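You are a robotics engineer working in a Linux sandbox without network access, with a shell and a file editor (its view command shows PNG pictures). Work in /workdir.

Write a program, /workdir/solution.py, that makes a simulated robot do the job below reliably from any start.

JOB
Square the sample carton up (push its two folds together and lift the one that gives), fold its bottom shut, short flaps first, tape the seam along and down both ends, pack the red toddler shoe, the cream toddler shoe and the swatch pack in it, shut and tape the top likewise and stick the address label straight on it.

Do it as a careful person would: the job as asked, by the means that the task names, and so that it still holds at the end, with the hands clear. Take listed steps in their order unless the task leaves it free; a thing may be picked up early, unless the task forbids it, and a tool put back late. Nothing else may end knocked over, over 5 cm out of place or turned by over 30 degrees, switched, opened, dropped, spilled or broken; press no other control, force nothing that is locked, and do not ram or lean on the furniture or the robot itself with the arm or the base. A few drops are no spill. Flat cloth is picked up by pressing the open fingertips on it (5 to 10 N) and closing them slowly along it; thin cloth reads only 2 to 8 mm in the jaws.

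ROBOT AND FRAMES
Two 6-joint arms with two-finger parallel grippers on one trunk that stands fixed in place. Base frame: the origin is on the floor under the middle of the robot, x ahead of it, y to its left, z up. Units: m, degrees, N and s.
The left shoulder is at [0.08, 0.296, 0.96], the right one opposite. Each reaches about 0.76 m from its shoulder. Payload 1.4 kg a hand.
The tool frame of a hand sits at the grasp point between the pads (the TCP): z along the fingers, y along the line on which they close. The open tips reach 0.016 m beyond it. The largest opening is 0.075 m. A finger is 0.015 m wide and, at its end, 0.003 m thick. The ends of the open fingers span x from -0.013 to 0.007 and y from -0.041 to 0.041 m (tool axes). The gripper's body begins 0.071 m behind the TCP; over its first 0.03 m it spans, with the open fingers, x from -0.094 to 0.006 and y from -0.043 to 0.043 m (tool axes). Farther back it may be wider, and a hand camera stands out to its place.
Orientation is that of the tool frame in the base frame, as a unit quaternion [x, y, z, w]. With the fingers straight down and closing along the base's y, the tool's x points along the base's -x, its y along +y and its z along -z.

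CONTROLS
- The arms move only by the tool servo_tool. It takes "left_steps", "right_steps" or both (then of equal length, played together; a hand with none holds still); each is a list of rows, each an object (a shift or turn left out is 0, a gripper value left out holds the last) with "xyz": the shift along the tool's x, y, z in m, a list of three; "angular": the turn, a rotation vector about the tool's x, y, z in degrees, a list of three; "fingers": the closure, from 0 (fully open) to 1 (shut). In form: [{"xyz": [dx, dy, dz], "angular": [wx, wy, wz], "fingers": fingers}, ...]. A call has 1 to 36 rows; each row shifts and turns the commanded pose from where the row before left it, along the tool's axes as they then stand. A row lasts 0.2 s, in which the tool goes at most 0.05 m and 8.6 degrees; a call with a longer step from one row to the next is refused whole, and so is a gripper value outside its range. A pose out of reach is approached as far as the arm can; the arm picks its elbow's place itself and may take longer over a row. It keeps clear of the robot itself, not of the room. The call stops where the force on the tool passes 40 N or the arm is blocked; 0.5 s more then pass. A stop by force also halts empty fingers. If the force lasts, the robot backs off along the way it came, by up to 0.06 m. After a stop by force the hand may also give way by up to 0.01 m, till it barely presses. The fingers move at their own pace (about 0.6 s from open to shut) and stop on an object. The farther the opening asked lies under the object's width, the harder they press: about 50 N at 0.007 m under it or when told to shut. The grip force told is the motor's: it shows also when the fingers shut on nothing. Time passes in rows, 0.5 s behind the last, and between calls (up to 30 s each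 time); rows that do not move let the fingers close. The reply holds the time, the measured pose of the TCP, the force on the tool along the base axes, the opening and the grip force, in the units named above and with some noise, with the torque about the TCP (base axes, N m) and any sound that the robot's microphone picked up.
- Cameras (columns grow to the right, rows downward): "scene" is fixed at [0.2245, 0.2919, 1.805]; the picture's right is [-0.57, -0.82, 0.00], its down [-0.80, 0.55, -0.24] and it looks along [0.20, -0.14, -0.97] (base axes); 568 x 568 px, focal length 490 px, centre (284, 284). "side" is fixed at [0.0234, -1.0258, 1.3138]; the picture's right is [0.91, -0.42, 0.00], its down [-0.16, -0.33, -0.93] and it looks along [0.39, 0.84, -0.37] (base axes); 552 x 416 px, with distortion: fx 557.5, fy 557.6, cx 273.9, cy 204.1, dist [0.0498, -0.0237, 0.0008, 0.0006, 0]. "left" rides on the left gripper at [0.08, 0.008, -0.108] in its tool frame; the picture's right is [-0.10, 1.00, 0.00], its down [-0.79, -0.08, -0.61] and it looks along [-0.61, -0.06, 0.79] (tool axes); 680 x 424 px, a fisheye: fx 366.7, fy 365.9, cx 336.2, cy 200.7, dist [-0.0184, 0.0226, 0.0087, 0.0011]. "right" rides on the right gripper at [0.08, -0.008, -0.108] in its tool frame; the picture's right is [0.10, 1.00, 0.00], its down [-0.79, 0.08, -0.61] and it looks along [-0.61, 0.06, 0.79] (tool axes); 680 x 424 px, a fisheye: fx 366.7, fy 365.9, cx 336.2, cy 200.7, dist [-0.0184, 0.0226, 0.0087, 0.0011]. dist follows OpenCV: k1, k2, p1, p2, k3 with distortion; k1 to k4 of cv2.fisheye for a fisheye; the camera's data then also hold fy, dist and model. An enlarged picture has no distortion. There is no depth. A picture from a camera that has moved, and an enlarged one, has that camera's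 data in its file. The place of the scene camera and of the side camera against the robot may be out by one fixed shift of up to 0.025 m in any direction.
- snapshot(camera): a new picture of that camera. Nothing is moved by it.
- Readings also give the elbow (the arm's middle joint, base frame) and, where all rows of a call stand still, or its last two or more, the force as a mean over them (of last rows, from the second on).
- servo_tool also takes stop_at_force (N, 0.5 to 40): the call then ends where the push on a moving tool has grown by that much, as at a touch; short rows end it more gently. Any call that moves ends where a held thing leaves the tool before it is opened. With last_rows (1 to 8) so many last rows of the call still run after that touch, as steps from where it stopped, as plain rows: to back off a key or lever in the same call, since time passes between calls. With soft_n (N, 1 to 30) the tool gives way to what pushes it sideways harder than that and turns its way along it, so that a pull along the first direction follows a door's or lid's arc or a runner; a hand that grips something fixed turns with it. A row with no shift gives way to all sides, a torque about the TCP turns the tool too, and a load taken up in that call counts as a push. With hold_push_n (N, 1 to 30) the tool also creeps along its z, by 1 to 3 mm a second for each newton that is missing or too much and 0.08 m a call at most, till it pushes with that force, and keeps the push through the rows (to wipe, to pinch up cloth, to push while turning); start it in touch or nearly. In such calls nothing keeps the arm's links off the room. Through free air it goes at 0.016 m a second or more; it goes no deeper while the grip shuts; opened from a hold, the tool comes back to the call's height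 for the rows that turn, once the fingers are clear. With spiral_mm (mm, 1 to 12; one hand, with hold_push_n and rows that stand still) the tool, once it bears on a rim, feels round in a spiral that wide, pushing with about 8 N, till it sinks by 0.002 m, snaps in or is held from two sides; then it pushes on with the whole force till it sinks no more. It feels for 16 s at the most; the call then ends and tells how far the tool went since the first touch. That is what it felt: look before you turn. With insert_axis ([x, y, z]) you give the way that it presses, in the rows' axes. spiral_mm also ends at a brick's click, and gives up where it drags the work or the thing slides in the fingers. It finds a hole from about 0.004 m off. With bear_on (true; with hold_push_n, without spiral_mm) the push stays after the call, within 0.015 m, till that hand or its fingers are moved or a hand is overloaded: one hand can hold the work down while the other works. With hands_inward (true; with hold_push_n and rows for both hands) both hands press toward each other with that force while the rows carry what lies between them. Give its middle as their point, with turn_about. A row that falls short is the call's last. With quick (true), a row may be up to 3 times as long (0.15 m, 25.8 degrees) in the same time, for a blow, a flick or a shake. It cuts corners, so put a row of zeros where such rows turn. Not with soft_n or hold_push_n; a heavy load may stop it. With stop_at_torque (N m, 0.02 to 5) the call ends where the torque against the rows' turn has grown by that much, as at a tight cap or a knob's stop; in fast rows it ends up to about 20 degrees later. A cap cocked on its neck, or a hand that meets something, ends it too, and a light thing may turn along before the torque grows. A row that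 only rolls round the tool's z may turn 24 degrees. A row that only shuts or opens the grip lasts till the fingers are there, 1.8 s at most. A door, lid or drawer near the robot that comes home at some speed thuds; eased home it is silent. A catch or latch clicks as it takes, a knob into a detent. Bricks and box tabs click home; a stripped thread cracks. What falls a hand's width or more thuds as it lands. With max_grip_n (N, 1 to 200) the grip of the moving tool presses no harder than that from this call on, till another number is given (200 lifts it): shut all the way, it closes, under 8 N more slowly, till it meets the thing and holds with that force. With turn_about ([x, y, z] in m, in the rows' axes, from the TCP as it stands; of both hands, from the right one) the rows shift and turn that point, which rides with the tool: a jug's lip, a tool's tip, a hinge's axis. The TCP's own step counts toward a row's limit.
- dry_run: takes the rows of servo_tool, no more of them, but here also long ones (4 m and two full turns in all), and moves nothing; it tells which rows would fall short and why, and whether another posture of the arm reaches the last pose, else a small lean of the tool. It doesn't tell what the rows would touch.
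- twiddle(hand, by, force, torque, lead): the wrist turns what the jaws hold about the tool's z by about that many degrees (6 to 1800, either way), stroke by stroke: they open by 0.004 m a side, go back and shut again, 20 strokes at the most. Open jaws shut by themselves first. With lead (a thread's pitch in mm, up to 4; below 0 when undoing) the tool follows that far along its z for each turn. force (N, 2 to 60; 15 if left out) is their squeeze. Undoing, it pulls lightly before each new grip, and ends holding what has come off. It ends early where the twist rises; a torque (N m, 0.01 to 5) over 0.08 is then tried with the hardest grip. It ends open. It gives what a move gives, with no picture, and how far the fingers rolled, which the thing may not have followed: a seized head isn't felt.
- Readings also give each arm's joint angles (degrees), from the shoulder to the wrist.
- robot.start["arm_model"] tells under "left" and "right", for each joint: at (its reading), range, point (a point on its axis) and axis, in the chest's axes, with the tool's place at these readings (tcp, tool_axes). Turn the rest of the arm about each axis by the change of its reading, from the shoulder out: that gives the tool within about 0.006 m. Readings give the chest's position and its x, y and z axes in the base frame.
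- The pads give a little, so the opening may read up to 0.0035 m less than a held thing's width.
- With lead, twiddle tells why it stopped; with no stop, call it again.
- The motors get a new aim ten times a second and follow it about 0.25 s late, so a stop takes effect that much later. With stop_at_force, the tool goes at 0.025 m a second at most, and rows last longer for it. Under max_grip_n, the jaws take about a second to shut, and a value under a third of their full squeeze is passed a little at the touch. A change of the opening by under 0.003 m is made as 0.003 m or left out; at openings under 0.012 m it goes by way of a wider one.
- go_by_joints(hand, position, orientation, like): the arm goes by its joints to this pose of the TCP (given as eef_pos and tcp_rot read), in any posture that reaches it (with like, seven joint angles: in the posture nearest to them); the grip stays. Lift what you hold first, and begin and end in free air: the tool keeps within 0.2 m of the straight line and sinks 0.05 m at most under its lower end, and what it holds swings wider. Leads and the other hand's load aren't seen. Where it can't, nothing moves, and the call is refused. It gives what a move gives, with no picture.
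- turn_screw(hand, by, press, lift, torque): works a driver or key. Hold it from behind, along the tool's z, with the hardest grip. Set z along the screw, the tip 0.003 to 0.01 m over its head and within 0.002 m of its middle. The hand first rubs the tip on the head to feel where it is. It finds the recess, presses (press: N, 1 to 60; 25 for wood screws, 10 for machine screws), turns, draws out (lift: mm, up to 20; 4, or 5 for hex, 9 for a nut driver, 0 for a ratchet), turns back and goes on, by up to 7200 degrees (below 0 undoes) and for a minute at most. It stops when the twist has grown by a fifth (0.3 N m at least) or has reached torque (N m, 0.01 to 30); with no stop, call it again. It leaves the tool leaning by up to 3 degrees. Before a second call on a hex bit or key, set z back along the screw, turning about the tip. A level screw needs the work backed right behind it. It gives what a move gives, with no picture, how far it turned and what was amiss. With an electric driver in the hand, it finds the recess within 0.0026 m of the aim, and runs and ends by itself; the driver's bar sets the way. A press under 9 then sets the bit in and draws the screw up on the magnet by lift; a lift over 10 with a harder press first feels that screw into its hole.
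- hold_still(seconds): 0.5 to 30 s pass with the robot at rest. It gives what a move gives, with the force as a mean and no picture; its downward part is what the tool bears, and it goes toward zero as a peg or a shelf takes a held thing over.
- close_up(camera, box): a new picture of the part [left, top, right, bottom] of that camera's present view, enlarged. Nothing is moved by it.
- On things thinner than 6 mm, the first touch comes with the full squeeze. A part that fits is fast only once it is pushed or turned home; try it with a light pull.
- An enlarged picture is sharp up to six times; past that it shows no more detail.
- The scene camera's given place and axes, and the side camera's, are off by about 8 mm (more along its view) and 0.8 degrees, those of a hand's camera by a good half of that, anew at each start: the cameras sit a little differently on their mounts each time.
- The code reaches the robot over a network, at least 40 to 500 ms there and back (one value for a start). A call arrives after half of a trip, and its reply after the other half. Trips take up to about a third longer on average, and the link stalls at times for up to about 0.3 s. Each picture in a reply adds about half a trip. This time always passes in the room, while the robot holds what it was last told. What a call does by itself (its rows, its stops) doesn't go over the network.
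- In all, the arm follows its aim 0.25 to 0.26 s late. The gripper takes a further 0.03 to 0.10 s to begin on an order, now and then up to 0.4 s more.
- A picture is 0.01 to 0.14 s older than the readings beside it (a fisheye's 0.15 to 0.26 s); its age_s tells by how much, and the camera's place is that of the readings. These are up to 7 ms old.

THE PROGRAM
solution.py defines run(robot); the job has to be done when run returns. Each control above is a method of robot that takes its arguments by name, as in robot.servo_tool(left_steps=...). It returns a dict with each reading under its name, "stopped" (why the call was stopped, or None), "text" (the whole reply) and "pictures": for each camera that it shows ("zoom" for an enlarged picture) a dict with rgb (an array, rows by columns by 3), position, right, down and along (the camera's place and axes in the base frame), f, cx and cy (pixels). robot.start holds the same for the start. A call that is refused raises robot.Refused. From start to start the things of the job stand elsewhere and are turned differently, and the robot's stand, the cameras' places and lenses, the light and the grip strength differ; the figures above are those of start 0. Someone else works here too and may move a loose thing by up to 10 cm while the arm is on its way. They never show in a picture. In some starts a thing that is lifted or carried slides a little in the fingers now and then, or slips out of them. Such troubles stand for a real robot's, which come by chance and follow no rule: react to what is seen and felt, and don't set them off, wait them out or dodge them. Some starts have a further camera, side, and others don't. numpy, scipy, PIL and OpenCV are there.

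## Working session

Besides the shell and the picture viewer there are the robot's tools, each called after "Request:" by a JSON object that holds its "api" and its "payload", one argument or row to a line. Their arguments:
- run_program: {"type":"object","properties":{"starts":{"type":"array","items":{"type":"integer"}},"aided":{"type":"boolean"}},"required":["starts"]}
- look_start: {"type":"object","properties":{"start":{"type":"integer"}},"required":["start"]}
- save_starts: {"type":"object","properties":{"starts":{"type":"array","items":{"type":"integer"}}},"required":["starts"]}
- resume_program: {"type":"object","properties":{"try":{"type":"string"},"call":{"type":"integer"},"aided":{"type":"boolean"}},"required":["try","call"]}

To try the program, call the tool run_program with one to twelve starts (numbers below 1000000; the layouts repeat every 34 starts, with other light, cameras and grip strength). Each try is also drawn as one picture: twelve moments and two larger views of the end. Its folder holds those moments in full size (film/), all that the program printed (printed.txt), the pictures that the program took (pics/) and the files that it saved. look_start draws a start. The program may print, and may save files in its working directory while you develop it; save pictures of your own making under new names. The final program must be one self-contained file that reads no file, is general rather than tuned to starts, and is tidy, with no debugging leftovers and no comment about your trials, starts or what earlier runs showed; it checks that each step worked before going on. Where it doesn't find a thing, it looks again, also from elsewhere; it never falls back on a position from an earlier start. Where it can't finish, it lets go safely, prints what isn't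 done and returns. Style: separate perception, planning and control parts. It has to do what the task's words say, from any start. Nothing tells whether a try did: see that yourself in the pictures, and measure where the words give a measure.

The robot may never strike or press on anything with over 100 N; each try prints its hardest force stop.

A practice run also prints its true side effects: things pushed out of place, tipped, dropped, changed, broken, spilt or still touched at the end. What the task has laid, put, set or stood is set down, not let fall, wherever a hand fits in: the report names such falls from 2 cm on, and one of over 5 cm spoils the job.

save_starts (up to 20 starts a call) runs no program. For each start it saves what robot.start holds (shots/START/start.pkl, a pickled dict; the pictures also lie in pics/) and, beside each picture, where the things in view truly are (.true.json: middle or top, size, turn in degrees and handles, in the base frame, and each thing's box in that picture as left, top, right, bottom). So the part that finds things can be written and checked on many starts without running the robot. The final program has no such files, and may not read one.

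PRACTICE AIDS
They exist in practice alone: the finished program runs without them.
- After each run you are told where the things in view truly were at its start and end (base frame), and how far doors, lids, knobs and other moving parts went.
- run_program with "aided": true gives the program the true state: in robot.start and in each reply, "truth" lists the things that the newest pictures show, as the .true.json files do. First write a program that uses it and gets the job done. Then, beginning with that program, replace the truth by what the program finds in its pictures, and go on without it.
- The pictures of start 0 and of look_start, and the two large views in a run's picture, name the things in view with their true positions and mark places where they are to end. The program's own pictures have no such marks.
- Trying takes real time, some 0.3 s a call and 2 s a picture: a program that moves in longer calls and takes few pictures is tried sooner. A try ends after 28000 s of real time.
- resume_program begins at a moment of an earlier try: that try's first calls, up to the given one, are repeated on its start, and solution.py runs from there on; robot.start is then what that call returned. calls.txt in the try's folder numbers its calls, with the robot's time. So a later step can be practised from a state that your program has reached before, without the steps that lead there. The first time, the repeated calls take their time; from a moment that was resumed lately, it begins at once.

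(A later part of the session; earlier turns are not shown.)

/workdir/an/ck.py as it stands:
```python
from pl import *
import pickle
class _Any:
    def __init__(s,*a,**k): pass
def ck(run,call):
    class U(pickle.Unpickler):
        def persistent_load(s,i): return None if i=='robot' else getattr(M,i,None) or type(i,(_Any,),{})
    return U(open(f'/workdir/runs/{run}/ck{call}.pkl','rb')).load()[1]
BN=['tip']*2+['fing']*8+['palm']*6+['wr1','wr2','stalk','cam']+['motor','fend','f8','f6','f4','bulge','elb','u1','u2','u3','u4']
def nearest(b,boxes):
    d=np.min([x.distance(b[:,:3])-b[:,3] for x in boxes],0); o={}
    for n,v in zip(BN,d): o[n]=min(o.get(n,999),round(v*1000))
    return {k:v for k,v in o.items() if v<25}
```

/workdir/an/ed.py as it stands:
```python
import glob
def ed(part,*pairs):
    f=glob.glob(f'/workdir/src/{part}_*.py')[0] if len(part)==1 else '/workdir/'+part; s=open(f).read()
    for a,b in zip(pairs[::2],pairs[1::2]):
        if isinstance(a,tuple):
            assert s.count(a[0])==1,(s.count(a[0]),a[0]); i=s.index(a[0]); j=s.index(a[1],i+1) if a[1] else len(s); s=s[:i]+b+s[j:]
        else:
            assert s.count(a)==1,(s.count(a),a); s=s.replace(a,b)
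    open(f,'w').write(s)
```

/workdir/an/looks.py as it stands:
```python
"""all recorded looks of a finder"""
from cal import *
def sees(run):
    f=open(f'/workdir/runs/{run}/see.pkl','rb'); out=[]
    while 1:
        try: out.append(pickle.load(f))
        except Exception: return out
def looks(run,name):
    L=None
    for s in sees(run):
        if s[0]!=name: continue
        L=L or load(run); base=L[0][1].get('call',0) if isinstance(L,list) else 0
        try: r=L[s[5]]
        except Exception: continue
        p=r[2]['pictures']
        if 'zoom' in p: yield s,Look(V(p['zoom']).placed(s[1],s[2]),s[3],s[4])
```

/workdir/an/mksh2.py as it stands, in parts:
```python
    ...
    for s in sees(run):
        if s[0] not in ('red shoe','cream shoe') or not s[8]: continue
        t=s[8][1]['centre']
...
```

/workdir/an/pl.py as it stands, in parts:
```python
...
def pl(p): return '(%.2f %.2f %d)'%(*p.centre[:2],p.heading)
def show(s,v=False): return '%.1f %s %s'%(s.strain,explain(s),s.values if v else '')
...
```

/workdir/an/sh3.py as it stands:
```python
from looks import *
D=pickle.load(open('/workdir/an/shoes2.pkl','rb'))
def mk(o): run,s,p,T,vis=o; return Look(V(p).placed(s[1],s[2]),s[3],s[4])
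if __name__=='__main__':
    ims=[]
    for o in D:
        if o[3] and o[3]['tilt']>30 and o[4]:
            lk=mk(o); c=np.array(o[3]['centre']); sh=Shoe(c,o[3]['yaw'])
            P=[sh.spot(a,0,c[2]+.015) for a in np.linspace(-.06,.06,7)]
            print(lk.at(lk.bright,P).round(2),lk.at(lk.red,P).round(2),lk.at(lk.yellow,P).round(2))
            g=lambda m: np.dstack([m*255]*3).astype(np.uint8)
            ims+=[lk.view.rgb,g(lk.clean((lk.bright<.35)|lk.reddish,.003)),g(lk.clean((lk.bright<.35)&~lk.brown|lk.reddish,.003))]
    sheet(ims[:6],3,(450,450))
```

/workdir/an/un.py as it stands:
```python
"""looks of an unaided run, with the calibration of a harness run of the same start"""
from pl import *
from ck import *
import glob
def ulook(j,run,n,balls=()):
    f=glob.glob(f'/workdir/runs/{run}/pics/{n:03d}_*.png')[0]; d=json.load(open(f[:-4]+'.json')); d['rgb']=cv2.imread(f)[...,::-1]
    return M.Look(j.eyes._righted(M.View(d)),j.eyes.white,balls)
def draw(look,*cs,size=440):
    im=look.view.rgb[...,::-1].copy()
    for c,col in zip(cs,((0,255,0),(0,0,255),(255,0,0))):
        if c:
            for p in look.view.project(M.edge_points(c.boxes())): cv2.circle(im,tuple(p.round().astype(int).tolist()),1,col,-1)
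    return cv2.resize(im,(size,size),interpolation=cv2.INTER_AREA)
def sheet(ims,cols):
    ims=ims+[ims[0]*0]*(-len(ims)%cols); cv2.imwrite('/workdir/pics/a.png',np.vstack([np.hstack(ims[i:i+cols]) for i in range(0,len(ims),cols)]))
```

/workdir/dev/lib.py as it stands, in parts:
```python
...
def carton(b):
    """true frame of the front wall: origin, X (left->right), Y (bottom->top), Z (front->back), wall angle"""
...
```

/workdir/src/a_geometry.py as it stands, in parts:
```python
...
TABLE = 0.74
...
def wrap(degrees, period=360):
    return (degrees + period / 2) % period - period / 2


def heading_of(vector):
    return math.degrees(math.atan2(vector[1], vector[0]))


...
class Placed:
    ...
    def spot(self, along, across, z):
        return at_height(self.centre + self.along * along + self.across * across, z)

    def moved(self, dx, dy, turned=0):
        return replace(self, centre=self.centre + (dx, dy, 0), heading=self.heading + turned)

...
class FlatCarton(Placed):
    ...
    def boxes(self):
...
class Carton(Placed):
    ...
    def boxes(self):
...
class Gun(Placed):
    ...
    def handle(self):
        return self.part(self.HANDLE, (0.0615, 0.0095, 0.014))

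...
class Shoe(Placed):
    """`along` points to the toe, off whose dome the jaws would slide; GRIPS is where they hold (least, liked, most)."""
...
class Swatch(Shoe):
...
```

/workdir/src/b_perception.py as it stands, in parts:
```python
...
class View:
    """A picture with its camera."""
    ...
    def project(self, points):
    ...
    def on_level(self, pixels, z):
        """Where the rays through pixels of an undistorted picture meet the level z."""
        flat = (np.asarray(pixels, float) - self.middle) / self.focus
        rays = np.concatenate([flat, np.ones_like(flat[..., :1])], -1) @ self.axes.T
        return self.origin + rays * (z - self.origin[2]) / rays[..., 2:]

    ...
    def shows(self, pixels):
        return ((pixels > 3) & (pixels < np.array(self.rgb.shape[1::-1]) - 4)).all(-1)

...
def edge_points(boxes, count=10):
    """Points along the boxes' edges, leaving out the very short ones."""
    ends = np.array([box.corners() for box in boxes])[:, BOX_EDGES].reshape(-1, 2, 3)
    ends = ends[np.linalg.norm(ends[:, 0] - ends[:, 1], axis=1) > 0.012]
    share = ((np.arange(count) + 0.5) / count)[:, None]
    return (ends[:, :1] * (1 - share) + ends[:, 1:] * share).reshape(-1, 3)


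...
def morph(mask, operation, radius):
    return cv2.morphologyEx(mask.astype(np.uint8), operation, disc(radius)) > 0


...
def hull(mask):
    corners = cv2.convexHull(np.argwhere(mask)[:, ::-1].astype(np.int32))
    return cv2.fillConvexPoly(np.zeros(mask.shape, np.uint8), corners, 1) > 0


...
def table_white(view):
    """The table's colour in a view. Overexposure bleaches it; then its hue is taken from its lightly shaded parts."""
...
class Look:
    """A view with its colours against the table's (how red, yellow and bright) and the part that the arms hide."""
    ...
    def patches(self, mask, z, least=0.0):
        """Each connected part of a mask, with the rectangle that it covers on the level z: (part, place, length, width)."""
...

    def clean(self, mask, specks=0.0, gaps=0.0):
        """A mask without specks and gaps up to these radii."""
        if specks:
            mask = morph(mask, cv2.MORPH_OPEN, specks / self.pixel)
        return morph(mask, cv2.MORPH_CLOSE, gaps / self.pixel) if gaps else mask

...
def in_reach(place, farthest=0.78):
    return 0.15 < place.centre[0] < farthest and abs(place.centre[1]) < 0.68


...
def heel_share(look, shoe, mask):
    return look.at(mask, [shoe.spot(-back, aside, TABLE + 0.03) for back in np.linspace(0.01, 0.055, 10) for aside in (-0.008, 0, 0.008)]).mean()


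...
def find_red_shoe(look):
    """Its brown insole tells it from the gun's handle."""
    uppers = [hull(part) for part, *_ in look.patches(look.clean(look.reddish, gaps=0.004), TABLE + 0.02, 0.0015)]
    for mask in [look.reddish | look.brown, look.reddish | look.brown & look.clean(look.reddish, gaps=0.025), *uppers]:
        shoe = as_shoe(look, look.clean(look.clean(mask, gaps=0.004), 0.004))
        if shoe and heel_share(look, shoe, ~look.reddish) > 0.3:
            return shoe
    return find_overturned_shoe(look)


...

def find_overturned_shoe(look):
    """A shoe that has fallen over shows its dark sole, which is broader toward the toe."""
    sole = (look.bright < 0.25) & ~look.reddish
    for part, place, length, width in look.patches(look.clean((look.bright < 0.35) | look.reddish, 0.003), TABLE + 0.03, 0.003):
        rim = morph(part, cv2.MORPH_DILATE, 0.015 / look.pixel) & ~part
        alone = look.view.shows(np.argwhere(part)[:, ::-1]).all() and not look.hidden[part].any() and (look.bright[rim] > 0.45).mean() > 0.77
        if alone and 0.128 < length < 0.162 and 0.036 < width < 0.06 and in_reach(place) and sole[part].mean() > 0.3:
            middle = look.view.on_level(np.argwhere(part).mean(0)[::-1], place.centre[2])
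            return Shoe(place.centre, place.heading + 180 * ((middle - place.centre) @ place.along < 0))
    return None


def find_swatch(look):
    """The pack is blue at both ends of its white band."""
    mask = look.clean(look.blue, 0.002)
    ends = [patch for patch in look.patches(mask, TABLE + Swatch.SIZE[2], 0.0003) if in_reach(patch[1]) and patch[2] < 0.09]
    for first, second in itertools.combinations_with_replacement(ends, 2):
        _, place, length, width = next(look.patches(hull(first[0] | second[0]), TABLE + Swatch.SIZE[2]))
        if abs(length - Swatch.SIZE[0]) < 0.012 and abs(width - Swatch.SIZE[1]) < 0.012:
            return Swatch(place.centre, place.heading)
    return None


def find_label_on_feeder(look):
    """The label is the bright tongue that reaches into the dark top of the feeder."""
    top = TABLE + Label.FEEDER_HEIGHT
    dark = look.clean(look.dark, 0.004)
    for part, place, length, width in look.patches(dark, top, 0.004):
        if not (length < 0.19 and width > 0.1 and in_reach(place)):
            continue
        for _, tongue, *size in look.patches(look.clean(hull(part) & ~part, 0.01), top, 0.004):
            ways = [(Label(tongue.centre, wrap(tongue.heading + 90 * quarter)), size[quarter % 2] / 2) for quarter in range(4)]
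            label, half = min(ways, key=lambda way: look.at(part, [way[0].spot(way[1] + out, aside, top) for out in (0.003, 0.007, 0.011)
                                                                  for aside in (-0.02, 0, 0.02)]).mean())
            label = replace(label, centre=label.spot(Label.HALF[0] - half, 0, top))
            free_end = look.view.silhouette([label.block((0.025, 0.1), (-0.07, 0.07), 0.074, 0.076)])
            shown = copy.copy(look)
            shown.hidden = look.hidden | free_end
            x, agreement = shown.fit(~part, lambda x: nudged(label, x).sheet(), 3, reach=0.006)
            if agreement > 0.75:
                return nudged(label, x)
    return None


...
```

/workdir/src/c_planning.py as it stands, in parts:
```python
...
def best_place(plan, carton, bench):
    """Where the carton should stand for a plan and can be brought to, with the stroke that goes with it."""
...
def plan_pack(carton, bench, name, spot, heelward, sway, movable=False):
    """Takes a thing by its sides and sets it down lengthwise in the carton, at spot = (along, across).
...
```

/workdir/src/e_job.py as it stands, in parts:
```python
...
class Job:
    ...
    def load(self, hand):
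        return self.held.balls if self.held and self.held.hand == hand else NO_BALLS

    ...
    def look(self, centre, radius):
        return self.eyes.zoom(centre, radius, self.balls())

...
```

View /workdir/pics/a.png

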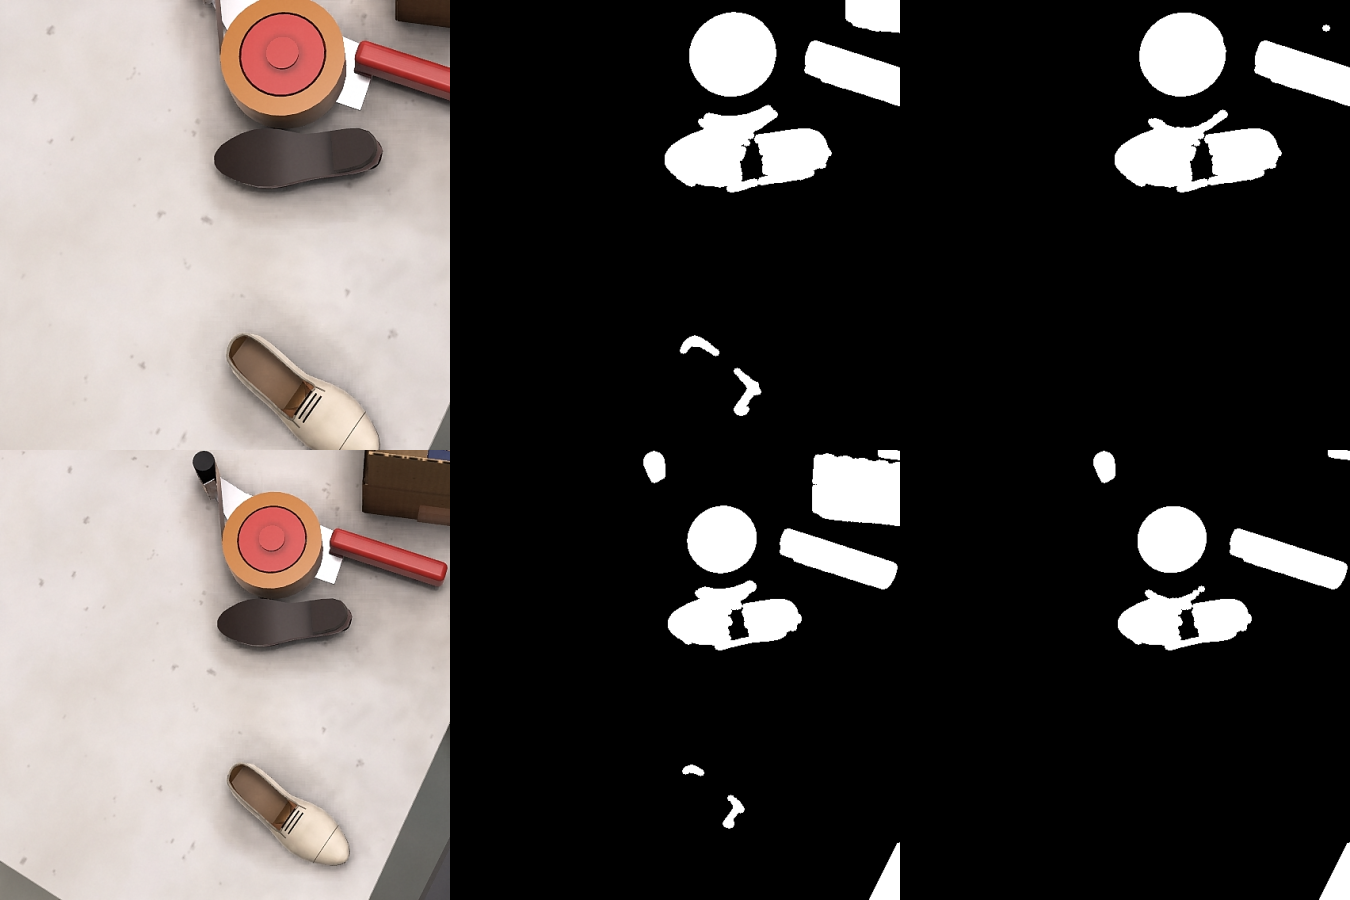

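```bash
cd /workdir/an && cp ../src/b_perception.py /tmp/b_old.py && python3 - <<'EOF'
from ed import ed
ed('b',
"""        if shoe and heel_share(look, shoe, ~look.reddish) > 0.3:
""","""        if shoe and heel_share(look, shoe, ~look.reddish) > 0.3 and heel_share(look, shoe.moved(0, 0, 180), look.reddish) > 0.3:
""",
'''"""Its brown insole tells it from the gun's handle."""''','''"""Its brown insole tells it from the gun's handle, and its red toe from anything of card."""''',
("    sole = (look.bright < 0.25) & ~look.reddish","def find_swatch"),
'''    for limit in (0.35, 0.28, 0.42):
        sole = (look.bright < limit) & ~look.reddish & ~(look.brown & (look.yellow > 0.2))
        for part, place, length, width in look.patches(look.clean(look.clean(sole | look.reddish, 0.002, 0.008), 0.01), TABLE + 0.03, 0.003):
            rim = morph(part, cv2.MORPH_DILATE, 0.015 / look.pixel) & ~part
            whole = look.view.shows(np.argwhere(part)[:, ::-1]).all() and not look.hidden[part].any() and (look.bright[rim] > 0.45).mean() > 0.6
            if whole and 0.124 < length < 0.162 and 0.036 < width < 0.06 and in_reach(place) and sole[part].mean() > 0.3:
                middle = look.view.on_level(np.argwhere(part).mean(0)[::-1], place.centre[2])
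                return Shoe(place.centre, place.heading + 180 * ((middle - place.centre) @ place.along < 0))
    return None


''')
EOF
cat > sh4.py <<'EOF'
from sh3 import *
def one(i):
    o=D[i]; lk=mk(o); name=o[1][0]; t=o[1][8][1]; out=[]
    ov=find_overturned_shoe(lk); over=bool(o[3] and o[3]['tilt']>30)
    e=lambda f:f and ((f.centre-t['centre'])[:2]*1000).round().tolist()+[round(wrap(f.heading-t['heading']))]
    if ov or over and o[4]: out.append('OV %s %s %s %s'%(over,e(ov),ov and pl(ov),o[4]))
    if name=='red shoe':
        f=find_red_shoe(lk); old=o[1][7]
        if bool(f)!=bool(old) or f and np.linalg.norm(e(f)[:2])>14: out.append('red old %s new %s vis %s'%(bool(old),e(f),o[4]))
        if f and not ov: out.append('T%.1f'%heel_share(lk,f.moved(0,0,180),lk.reddish))
    return (o[0],o[1][5],out)
import multiprocessing as mp,collections
with mp.Pool(2) as p: R=p.map(one,range(len(D)))
print(sorted(collections.Counter(x for r in R for x in r[2] if x[0]=='T').items()))
for r in R:
    x=[x for x in r[2] if x[0]!='T']
    if x: print(r[0],r[1],x)
EOF
time python3 sh4.py; ls ../runs/067_start114/pics | grep png | tail -150 | head -12 | tr '\n' ' '; ls -d ../runs/*_start114 ../runs/*_start99
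```

```text
[('T0.8', 2), ('T0.9', 101), ('T1.0', 120)]
057_start77 31 ['red old True new [-16.0, -3.0, 1] vis True']
059_start77 283 ['red old True new [-16.0, -2.0, 1] vis True']
060_start86 334 ['OV False [19.0, -149.0, -162] (0.44 0.09 193) True']
060_start86 350 ['OV False [29.0, -118.0, -165] (0.44 0.09 192) True']
062_start98 30 ['red old True new [-11.0, -12.0, -3] vis True']
064_start98 304 ['red old True new [-9.0, -11.0, -3] vis True']
066_start104 370 ['red old True new [2.0, -14.0, 1] vis True']
075_start135 31 ['red old True new [-16.0, -3.0, 0] vis True']
075_start137 29 ['red old True new [14.0, -5.0, -2] vis True']
075_start137 290 ['red old True new [14.0, -5.0, -2] vis True']
075_start141 31 ['red old True new [11.0, -10.0, 1] vis True']
075_start141 308 ['red old True new [11.0, -9.0, 1] vis True']
108_start182 334 ['OV True None None True']
108_start182 336 ['OV True None None True']
108_start182 337 ['OV True None None True']
108_start182 347 ['red old True new None vis False']
339_zoom.png 341_zoom.png 343_zoom.png 344_zoom.png 345_zoom.png 346_zoom.png 347_zoom.png 348_zoom.png 349_zoom.png 350_zoom.png 351_zoom.png 354_zoom.png ../runs/062_start99
../runs/064_start99
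../runs/067_start114
../runs/068_start114
real	0m32.450s
user	0m59.029s
sys	0m2.845s
```

```bash
cd /workdir/an && cat > sh5.py <<'EOF'
from sh3 import *
import un
ims=[]
LK=[mk(o) for o in D if (o[0],o[1][5]) in (('060_start86',334),('108_start182',334),('108_start182',337))]
for s,lk in list(looks('068_start114','red shoe'))[:1]+list(looks('064_start99','cream shoe'))[:1]: LK.append(lk)
if len(LK)<5:
    for run,n in (('067_start114',343),):
        f=glob.glob(f'/workdir/runs/{run}/pics/{n:03d}_*.png')[0]; d=json.load(open(f[:-4]+'.json')); d['rgb']=cv2.imread(f)[...,::-1]; v=View(d); LK.append(Look(v,table_white(v)))
pickle.dump([(l.view.rgb,) for l in LK],open('/tmp/x.pkl','wb'))
for look in LK:
    g=lambda m: np.dstack([m*255]*3).astype(np.uint8)
    ims.append(look.view.rgb)
    for limit in (0.35,0.28,0.42):
        sole = (look.bright < limit) & ~look.reddish & ~(look.brown & (look.yellow > 0.2))
        m=look.clean(look.clean(sole | look.reddish, 0.002, 0.008), 0.01); ims.append(g(m))
        print(limit,[(pl(p),round(l,3),round(w,3),round(sole[part].mean(),2)) for part,p,l,w in look.patches(m,TABLE+.03,.003)])
    f=find_overturned_shoe(look); print(f and pl(f))
sheet(ims,4,(270,270))
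EOF
python3 sh5.py
```

```text
0.35 [('(0.56 0.14 67)', 0.076, 0.076, np.float64(0.02)), ('(0.44 0.09 12)', 0.135, 0.047, np.float64(0.12))]
0.28 [('(0.56 0.14 67)', 0.076, 0.076, np.float64(0.02))]
0.42 [('(0.44 0.09 13)', 0.135, 0.055, np.float64(0.35)), ('(0.56 0.14 67)', 0.076, 0.076, np.float64(0.02))]
(0.44 0.09 193)
0.35 [('(0.42 0.25 36)', 0.14, 0.067, np.float64(0.95)), ('(0.47 0.18 122)', 0.076, 0.076, np.float64(0.02))]
0.28 [('(0.47 0.18 122)', 0.076, 0.076, np.float64(0.02))]
0.42 [('(0.42 0.24 36)', 0.142, 0.07, np.float64(0.98)), ('(0.47 0.18 122)', 0.076, 0.076, np.float64(0.02))]
None
0.35 [('(0.42 0.25 35)', 0.142, 0.067, np.float64(0.91)), ('(0.47 0.18 122)', 0.076, 0.075, np.float64(0.02)), ('(0.35 0.14 12)', 0.13, 0.035, np.float64(0.18))]
0.28 [('(0.47 0.18 122)', 0.076, 0.075, np.float64(0.02)), ('(0.36 0.13 12)', 0.13, 0.033, np.float64(0.14))]
0.42 [('(0.42 0.24 36)', 0.142, 0.07, np.float64(0.98)), ('(0.47 0.18 122)', 0.076, 0.075, np.float64(0.02)), ('(0.35 0.14 13)', 0.131, 0.036, np.float64(0.21))]
None
0.35 [('(0.16 0.33 129)', 0.099, 0.083, np.float64(1.0)), ('(0.47 0.20 131)', 0.076, 0.075, np.float64(0.03)), ('(0.35 0.15 12)', 0.134, 0.029, np.float64(0.03))]
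0.28 [('(0.47 0.20 131)', 0.076, 0.075, np.float64(0.03))]
0.42 [('(0.19 0.30 129)', 0.178, 0.088, np.float64(0.97)), ('(0.47 0.20 131)', 0.076, 0.075, np.float64(0.03)), ('(0.35 0.15 12)', 0.134, 0.033, np.float64(0.19))]
None
0.35 [('(0.52 0.19 134)', 0.077, 0.076, np.float64(0.02)), ('(0.40 0.15 9)', 0.133, 0.03, np.float64(0.07))]
0.28 [('(0.52 0.19 134)', 0.077, 0.076, np.float64(0.01))]
0.42 [('(0.52 0.19 134)', 0.077, 0.076, np.float64(0.02))]
None
```

View /workdir/pics/a.png

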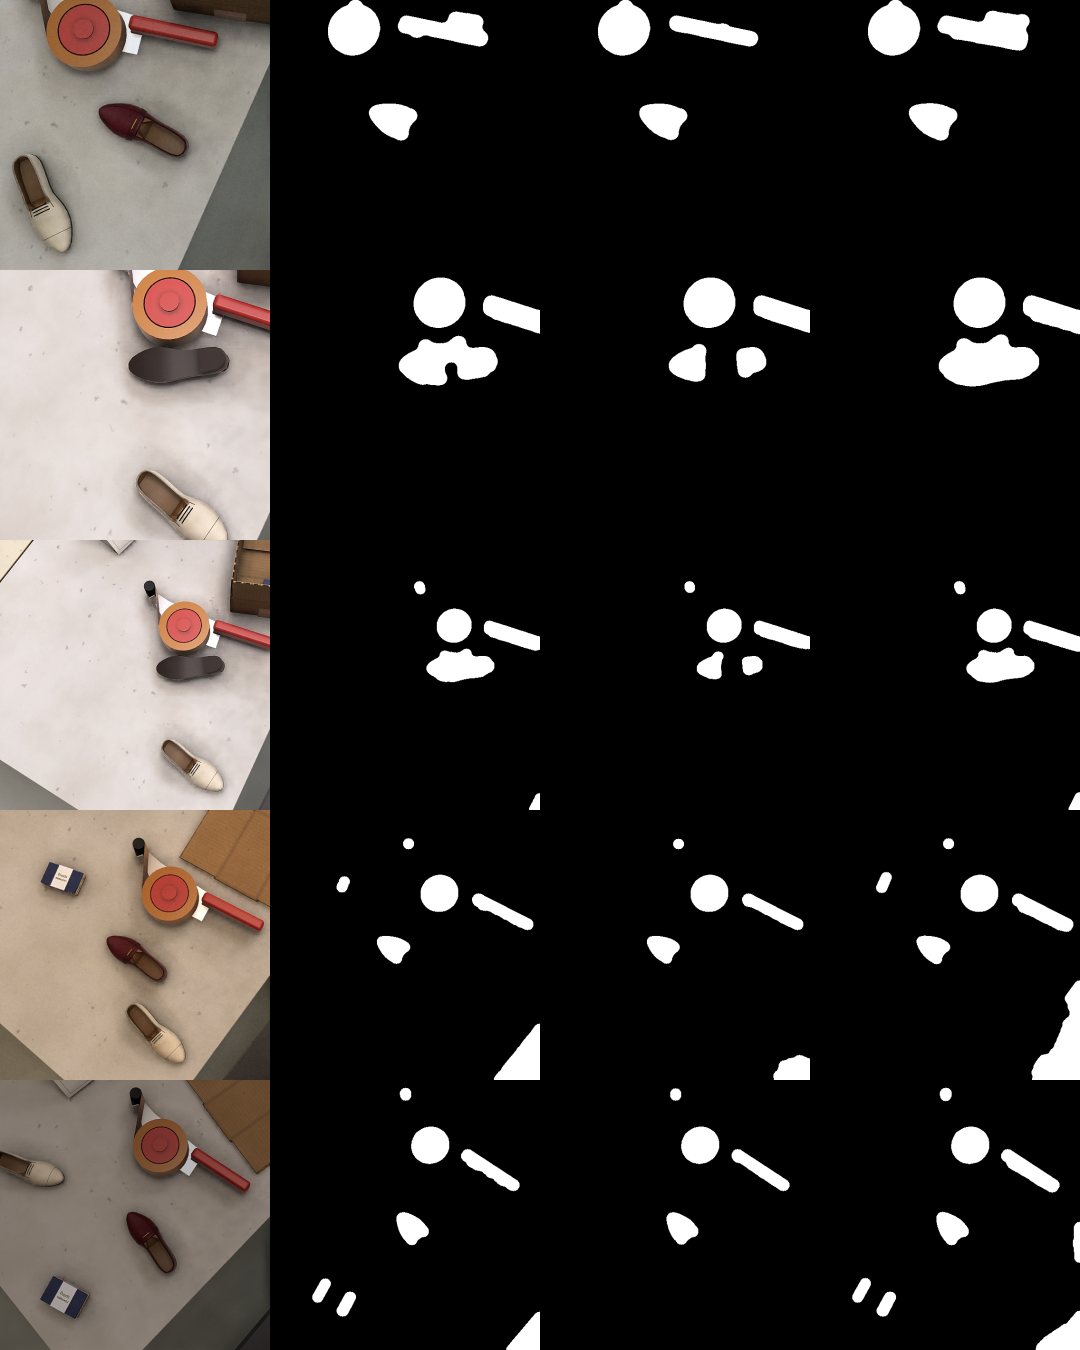

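```bash
cd /workdir/an && python3 - <<'EOF'
from ed import ed
ed('b',
"look.reddish) > 0.3:\n            return shoe\n    return find_overturned_shoe(look)\n\n\ndef find_cream","look.reddish) > 0.5:\n            return shoe\n    return find_overturned_shoe(look)\n\n\ndef find_cream",
('def find_overturned_shoe',"def find_label_on_feeder"),
'''def find_overturned_shoe(look):
    """A shoe that has fallen over shows its dark sole, which is broader toward the toe. A gleam may cut it in two."""
    for limit in (0.28, 0.35, 0.2):
        sole = (look.bright < limit) & ~look.reddish & ~(look.brown & (look.yellow > 0.2))
        for part, place, length, width in look.pairs(look.clean(sole | look.reddish, 0.006), TABLE + 0.03, 0.0007, 0.162):
            rim = morph(part, cv2.MORPH_DILATE, 0.015 / look.pixel) & ~part
            whole = look.view.shows(np.argwhere(part)[:, ::-1]).all() and not look.hidden[part].any()
            dark = sole[part].mean() > 0.3 and (look.bright[part] < 0.45).mean() > 0.85 and (look.bright[rim] > 0.45).mean() > 0.5
            if whole and dark and 0.124 < length < 0.162 and 0.036 < width < 0.06:
                middle = look.view.on_level(np.argwhere(part).mean(0)[::-1], place.centre[2])
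                return Shoe(place.centre, place.heading + 180 * ((middle - place.centre) @ place.along < 0))
    return None


def find_swatch(look):
    """The pack is blue at both ends of its white band."""
    for _, place, length, width in look.pairs(look.clean(look.blue, 0.002), TABLE + Swatch.SIZE[2], 0.0003, 0.09):
        if abs(length - Swatch.SIZE[0]) < 0.012 and abs(width - Swatch.SIZE[1]) < 0.012:
            return Swatch(place.centre, place.heading)
    return None


''',
'''    def clean(self, mask, specks''','''    def pairs(self, mask, z, least, longest):
        """Like patches, for the hull of each part on the table and of each two of them."""
        parts = [part for part, place, length, _ in self.patches(mask, z, least) if in_reach(place) and length < longest]
        for first, second in itertools.combinations_with_replacement(parts, 2):
            yield next(self.patches(hull(first | second), z))

    def clean(self, mask, specks''')
EOF
cat > sh5.py <<'EOF'
from sh3 import *
ims=[]
LK=[mk(o) for o in D if (o[0],o[1][5]) in (('108_start182',334),('108_start182',337))]
for run,n in (('067_start114',341),('067_start114',343),('067_start114',344),('067_start114',345)):
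    f=glob.glob(f'/workdir/runs/{run}/pics/{n:03d}_*.png')[0]; d=json.load(open(f[:-4]+'.json')); d['rgb']=cv2.imread(f)[...,::-1]; v=View(d)
    try: LK.append(Look(v,table_white(v)))
    except Exception as e: print(e)
for look in LK:
    f=find_overturned_shoe(look); print(f and pl(f)); im=look.view.rgb.copy()
    if f:
        for p in look.view.project(edge_points(f.boxes())): cv2.circle(im,tuple(p.round().astype(int).tolist()),2,(0,255,0),-1)
        cv2.circle(im,tuple(look.view.project(f.spot(.06,0,TABLE+.03)).round().astype(int).tolist()),6,(255,255,0),-1)
    ims.append(im)
sheet(ims,3,(400,400))
EOF
python3 sh5.py; python3 sh4.py | grep -v "vis True'\]"
```

```text
(0.42 0.25 30)
(0.42 0.25 30)
(0.43 0.41 23)
(0.43 0.41 27)
(0.43 0.41 26)
(0.43 0.40 28)
[('T0.8', 2), ('T0.9', 101), ('T1.0', 122)]
073_start149 31 ['OV False [265.0, -824.0, -134] (0.56 -0.31 162) False']
085_start162 32 ['OV False [54.0, -753.0, 23] (0.43 -0.40 174) False']
094_start183 31 ['OV False [267.0, -822.0, -138] (0.56 -0.30 159) False']
108_start182 347 ['red old True new None vis False']
```

View /workdir/pics/a.png

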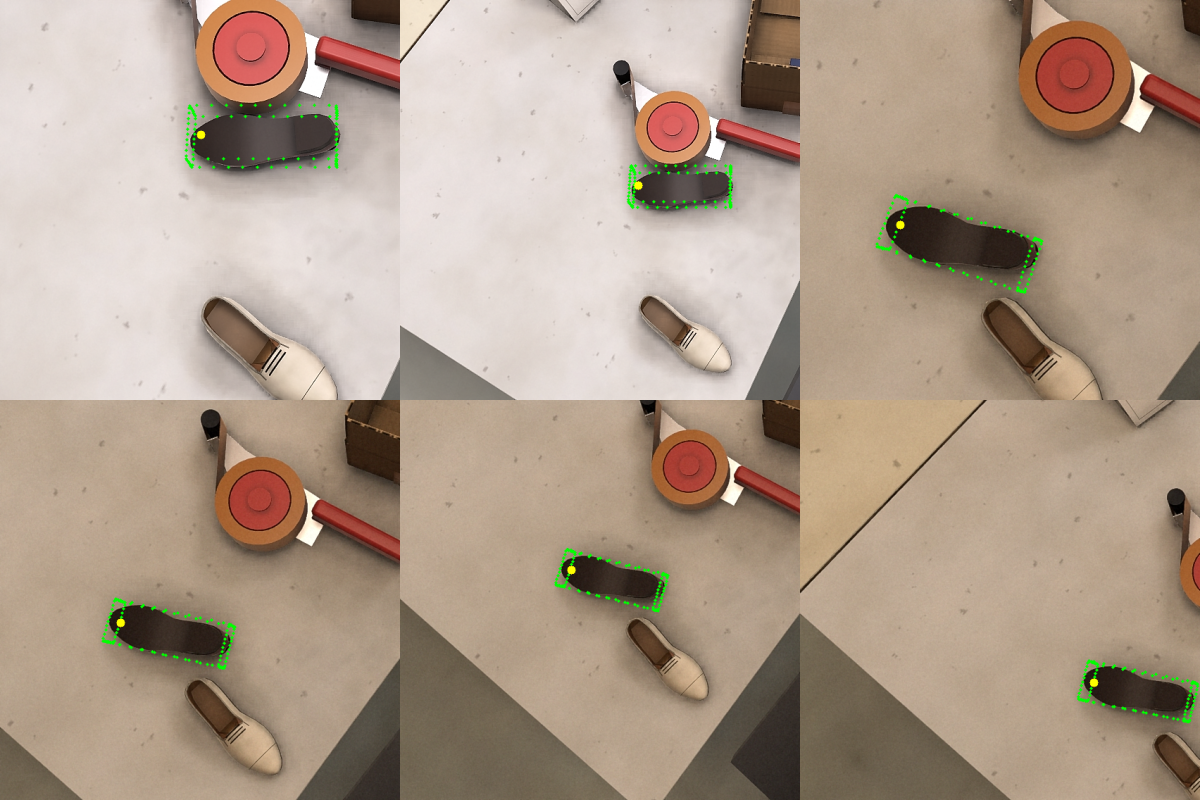

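```bash
cd /workdir/an && cat > sh6.py <<'EOF'
from sh3 import *
LK=[(o[0],mk(o)) for o in D if (o[0],o[1][5]) in (('108_start182',334),('108_start182',337),('073_start149',31),('085_start162',32),('094_start183',31))]
for run,n in (('067_start114',341),('067_start114',343)):
    f=glob.glob(f'/workdir/runs/{run}/pics/{n:03d}_*.png')[0]; d=json.load(open(f[:-4]+'.json')); d['rgb']=cv2.imread(f)[...,::-1]; v=View(d); LK.append((run,Look(v,table_white(v))))
for run,look in LK:
    for limit in (0.28, 0.35, 0.2):
        sole = (look.bright < limit) & ~look.reddish & ~(look.brown & (look.yellow > 0.2))
        for part, place, length, width in look.pairs(look.clean(sole | look.reddish, 0.006), TABLE + 0.03, 0.0007, 0.162):
            rim = morph(part, cv2.MORPH_DILATE, 0.015 / look.pixel) & ~part
            if 0.124 < length < 0.162 and 0.036 < width < 0.06: print(run,limit,pl(place),'%.3f %.3f sole %.2f dark %.2f rim %.2f rim2 %.2f red %.2f yel %.2f'%(length,width,sole[part].mean(),(look.bright[part]<.45).mean(),(look.bright[rim]>.45).mean(),sole[rim].mean(),np.median(look.red[part]),np.median(look.yellow[part])))
EOF
python3 sh6.py
```

```text
073_start149 0.2 (0.56 -0.31 162) 0.137 0.048 sole 0.81 dark 0.98 rim 0.56 rim2 0.06 red -0.02 yel -0.05
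085_start162 0.28 (0.43 -0.40 174) 0.136 0.052 sole 0.83 dark 0.99 rim 0.65 rim2 0.01 red 0.03 yel -0.01
085_start162 0.35 (0.43 -0.40 174) 0.143 0.053 sole 0.84 dark 0.98 rim 0.71 rim2 0.02 red 0.03 yel -0.01
085_start162 0.2 (0.43 -0.40 174) 0.127 0.051 sole 0.80 dark 0.98 rim 0.60 rim2 0.01 red 0.03 yel -0.01
094_start183 0.28 (0.56 -0.30 159) 0.143 0.047 sole 0.84 dark 0.99 rim 0.61 rim2 0.07 red 0.00 yel -0.02
094_start183 0.2 (0.56 -0.31 156) 0.132 0.046 sole 0.81 dark 0.98 rim 0.57 rim2 0.04 red 0.00 yel -0.02
108_start182 0.28 (0.42 0.25 30) 0.138 0.056 sole 0.64 dark 0.98 rim 0.68 rim2 0.09 red 0.11 yel 0.02
108_start182 0.28 (0.42 0.25 30) 0.138 0.057 sole 0.64 dark 0.99 rim 0.68 rim2 0.07 red 0.11 yel 0.02
067_start114 0.28 (0.43 0.41 23) 0.144 0.049 sole 0.77 dark 0.98 rim 0.85 rim2 0.04 red 0.17 yel 0.06
067_start114 0.35 (0.43 0.41 23) 0.148 0.050 sole 0.95 dark 0.98 rim 0.89 rim2 0.04 red 0.17 yel 0.05
067_start114 0.28 (0.43 0.41 27) 0.144 0.048 sole 0.78 dark 0.98 rim 0.87 rim2 0.02 red 0.16 yel 0.07
067_start114 0.35 (0.43 0.40 28) 0.146 0.049 sole 0.93 dark 0.97 rim 0.91 rim2 0.03 red 0.16 yel 0.06
```

```bash
cd /workdir/an && python3 - <<'EOF'
from ed import ed
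ed('b',
'''shows its dark sole, which''','''shows its dark brown sole, which''',
'''            if whole and dark and 0.124 < length < 0.162 and 0.036 < width < 0.06:
                middle = look.view.on_level(np.argwhere(part).mean(0)[::-1], place.centre[2])
                return Shoe(place.centre, place.heading + 180 * ((middle - place.centre) @ place.along < 0))
''','''            if whole and dark and np.median(look.red[part]) > 0.06 and 0.124 < length < 0.162 and 0.036 < width < 0.062:
                shoe, bulk = shoe_along(look, part, place)
                return shoe.moved(0, 0, 180 * (bulk < 0))
''',
'''def as_shoe(look, mask, insole=None):''','''def shoe_along(look, part, place):
    """A shoe on the long axis of a part, and how far along it the part's bulk lies."""
    points = look.view.on_level(np.argwhere(part)[:, ::-1], place.centre[2])
    shoe = Shoe(place.centre, heading_of(np.linalg.eigh(np.cov(points[:, :2].T))[1][:, 1]))
    along, across, _ = (points.mean(0) - shoe.centre) @ shoe.axes
    return replace(shoe, centre=shoe.centre + shoe.across * across), along


def as_shoe(look, mask, insole=None):''',
('''            points = look.view.on_level(np.argwhere(part)[:, ::-1], TABLE + 0.02)[:, :2]''','''            shoe = max((shoe, shoe.moved'''),
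'''            shoe, _ = shoe_along(look, part, place)
''')
EOF
python3 sh5.py; python3 sh4.py; cat > sh7.py <<'EOF'
from ck import *
j=ck('108_start182',310); j.carton=replace(j.carton,centre=np.array([.373,-.054,j.carton.centre[2]]),heading=-68.4)
j.bench.things['red shoe']=Shoe(np.array([.418,.25,TABLE+.03]),35)
s=plan_pack(j.carton,j.bench,'red shoe',(0.041,0.034),0,0); print(show(s,True), j.bench.things['gun'])
s=best_place(partial(plan_pack,name='red shoe',spot=(.041,.034),heelward=0,sway=0),j.carton,j.bench); print(show(s,True),pl(s.place))
EOF
python3 sh7.py; sed -n '/^def plan_draw_near/,/^def plan_pack/p' ../src/c_planning.py; sed -n '/^class Gun/,/^class Shoe/p' ../src/a_geometry.py; sed -n 1,37p ../src/c_planning.py
```

```text
(0.42 0.25 33)
(0.42 0.25 34)
(0.43 0.41 27)
(0.43 0.40 28)
(0.43 0.40 27)
(0.43 0.40 28)
[('T0.8', 2), ('T0.9', 101), ('T1.0', 122)]
057_start77 31 ['red old True new [-16.0, -3.0, 1] vis True']
059_start77 283 ['red old True new [-16.0, -2.0, 1] vis True']
062_start98 30 ['red old True new [-11.0, -12.0, -3] vis True']
064_start98 304 ['red old True new [-9.0, -11.0, -3] vis True']
066_start104 370 ['red old True new [2.0, -14.0, 1] vis True']
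075_start135 31 ['red old True new [-16.0, -3.0, 0] vis True']
075_start137 29 ['red old True new [14.0, -5.0, -2] vis True']
075_start137 290 ['red old True new [14.0, -5.0, -2] vis True']
075_start141 31 ['red old True new [11.0, -10.0, 1] vis True']
075_start141 308 ['red old True new [11.0, -9.0, 1] vis True']
108_start182 334 ['OV True [3.0, -2.0, -2] (0.42 0.25 33) True', 'red old False new [3.0, -2.0, -2] vis True']
108_start182 336 ['OV True [3.0, -2.0, -2] (0.42 0.25 33) True', 'red old False new [3.0, -2.0, -2] vis True']
108_start182 337 ['OV True [3.0, -2.0, -2] (0.42 0.25 34) True', 'red old False new [3.0, -2.0, -2] vis True']
108_start182 347 ['red old True new None vis False']
2.0 l:gun@grasp 2.0 {'tilt': 17.0, 'inner_tilt': 12.0, 'lean': -14.0, 'grip': -0.007, 'level': 4.0, 'inset': 0.012, 'flip': 0} Gun(centre=array([0.4256, 0.1739, 0.74  ]), heading=np.float64(12.942327789718513), cant=0, pitch=0)
2.0 l:gun@grasp 2.0 {'tilt': 18.0, 'inner_tilt': 12.0, 'lean': -14.0, 'grip': -0.007, 'level': 3.0, 'inset': 0.012, 'flip': 0} (0.37 -0.04 -69)
def plan_draw_near(carton, bench, name):
    """The left fingertips press on a thing that lies too far off to be gripped, and slide it toward the shoulder."""
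    outward = heading_of(bench.things[name].centre - arm_base('left'))

    def build(thing, pitch, way, heading):
        pull = -yaw(outward + heading) @ AHEAD
        after, (along, height) = thing.moved(*pull[:2] * way), thing.DRAWN_AT

        def aim(place, up, push=ZERO):
            return Aim(place.spot(along, 0, TABLE + height + up), hand_axes(Placed(ZERO, outward - 90), 'left', pitch, 0, 90), push=push)

        phases = {'come': [aim(thing, 0.09), aim(thing, 0.045)],
                  'work': [aim(thing, 0), aim(thing, 0, -UP * 4), aim(after, 0, pull * 2.5 - UP * 4), aim(after, 0), aim(after, 0.09)]}
        room = min(box.distance(edge_points(after.boxes())).min() for box in bench.boxes(name) + carton.boxes())
        return Stroke({phase: {'left': path} for phase, path in phases.items()}, carton.boxes(), 0, gaps=[room - 0.01])

    return tune(build, bench.things[name], replace(bench, depth=1), but=[name], pitch=(10, 35, 65), way=(0.03, 0.07, 0.09), heading=(-50, 0, 50))


def plan_pack(carton, bench, name, spot, heelward, sway, movable=False):
class Gun(Placed):
    """The tape gun, head first. It is canted from its proper side about its length, and its head is pitched up.

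    RESTS holds the cant and pitch in which it can come to rest; the points below are taken from its middle.
    """
    cant: float = 0.0
    pitch: float = 0.0
    RESTS = ((0, 0), (180, 0), (90, 7), (270, 22))
    GRIPPED, SQUEEZE = (0.015, 0.047), 200
    HANDLE, GRIP, ROLL, ROLLER = np.array([[-0.0868, -0.0175, 0], [-0.056, -0.0175, -0.002], [0.036, 0.007, 0], [0.141, -0.050, 0]])
    ROLL_RADIUS, ROLLER_RADIUS, HALF_WIDTH = 0.0555, 0.012, 0.029
    WEIGHT, WEIGHT_AT = 5.4, np.array([0.02, 0, 0])

    @property
    def frame(self):
        return self.axes @ turn(LEFTWARD, -self.pitch) @ turn(AHEAD, self.cant)

    def point(self, of):
        """Where a point of it lies while its roll rests on the table."""
        c, s = cos_sin(self.cant)
        roll_height = self.HALF_WIDTH * abs(c) + self.ROLL_RADIUS * abs(s)
        return at_height(self.centre, TABLE + roll_height - self.frame[2] @ self.ROLL) + np.asarray(of) @ self.frame.T

    def part(self, middle, half):
        return [Box(self.point(middle), self.frame, half)]

    def wheel(self, middle, radius, half_width):
        centre, frame = self.point(middle), self.frame
        return [Box(centre, frame @ yaw(angle), (radius, 0.41 * radius, half_width)) for angle in (0, 45, 90, 135)]

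    def handle(self):
        return self.part(self.HANDLE, (0.0615, 0.0095, 0.014))

    def plate(self):
        """The side plate that joins handle, roll and roller."""
        pieces = ((0.004, -0.006, 0.052, 0.028), (0.069, -0.02, 0.013, 0.024), (0.1, -0.034, 0.02, 0.014), (0.13, -0.047, 0.012, 0.007))
        return [box for x, y, *half in pieces for box in self.part((x, y, 0.001 - self.HALF_WIDTH), (*half, 0.001))]

    def boxes(self):
        head = self.part((0.117, -0.0315, 0), (0.037, 0.0315, self.HALF_WIDTH))
        return self.handle() + self.wheel(self.ROLL, self.ROLL_RADIUS, self.HALF_WIDTH) + head

    def is_like(self, other):
        return (self.cant == other.cant and np.linalg.norm((self.centre - other.centre)[:2]) < 0.028
                and abs(wrap(self.heading - other.heading)) < 15)


class Shoe(Placed):

# ======================================================================================================
# PLANNING
# ======================================================================================================

# --- Room for the arms ---

FINGER_BALLS = np.array([(x, side * y, z, radius) for x, y, z, radius in (
    (-0.003, 0, 0.008, 0.005), (0, 0.002, -0.02, 0.006), (-0.035, 0.003, -0.02, 0.006),
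    (-0.002, 0.008, -0.055, 0.01), (-0.065, 0.008, -0.055, 0.01)) for side in (1, -1)])
HAND_BALLS = np.array([(x, y, -0.087, 0.016) for x in (-0.08, -0.044, -0.008) for y in (-0.029, 0.029)]
                      + [(-0.044, 0, -0.13, 0.033), (-0.044, 0, -0.17, 0.04), (0.04, 0, -0.122, 0.012), (0.092, 0, -0.124, 0.024)])
LINK_RADII = (0.038, 0.048, 0.042, 0.04, 0.044, 0.075, 0.05, 0.05, 0.045, 0.042, 0.042)
NO_BALLS = np.zeros((0, 4))
TRUNK = Box(np.array([0, 0, 0.66]), EYE, (0.165, 0.435, 0.205))
MAST = Box(np.array([-0.06, 0, 1.3]), EYE, (0.056, 0.056, 0.5))
ROUND_TRUNK = replace(TRUNK, half=(0.185, 0.45, 0.225))
SHOULDERS = np.array([(0.08, 0.3 * side, z, 0.064) for side in (1, -1) for z in (0.88, 0.92, 0.96)])
UNSEEN_THINGS = Box(np.array([0.55, 0, TABLE]), EYE, (0.35, 0.7, 0.08))
JOINT_MARGIN, CLEARANCE = 7, 0.014
FINGERS_DOWN = np.array([[0, -1, 0], [-1, 0, 0], [0, 0, -1.0]])


def arm_balls(hand, joints, opening, load=NO_BALLS):
    """Balls (x, y, z, radius) round an arm, from its fingertips to its shoulder, and round what it holds."""
    tcp, axes, elbow, forearm_end = forward(hand, joints)
    local = np.vstack([FINGER_BALLS, HAND_BALLS, load])
    spread = np.r_[np.resize((0.5, -0.5), len(FINGER_BALLS)), np.zeros(len(local) - len(FINGER_BALLS))][:, None] * LEFTWARD
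    tool = tcp[..., None, :] + (local[:, :3] + np.asarray(opening)[..., None, None] * spread) @ np.swapaxes(axes, -1, -2)
    wrist, swing = tcp - axes @ WRIST_TO_TCP, turn(UP, -SIDE[hand] * np.asarray(joints)[..., 0])[..., 1]
    links = [wrist + np.cross(wrist - forearm_end, swing) * 0.73]
    links += [elbow + (forearm_end - elbow) * share + np.cross(forearm_end - elbow, swing) * bulge
              for share, bulge in ((1, 0), (0.8, 0.03), (0.6, 0.06), (0.4, 0.07), (0.19, 0.11), (0, 0))]
    links += [elbow + (arm_base(hand) - elbow) * share for share in (0.25, 0.5, 0.75, 1)]
    centres = np.concatenate([tool, np.stack(links, -2)], -2)
    return np.concatenate([centres, np.broadcast_to(np.r_[local[:, 3], LINK_RADII], centres.shape[:-1])[..., None]], -1)
```

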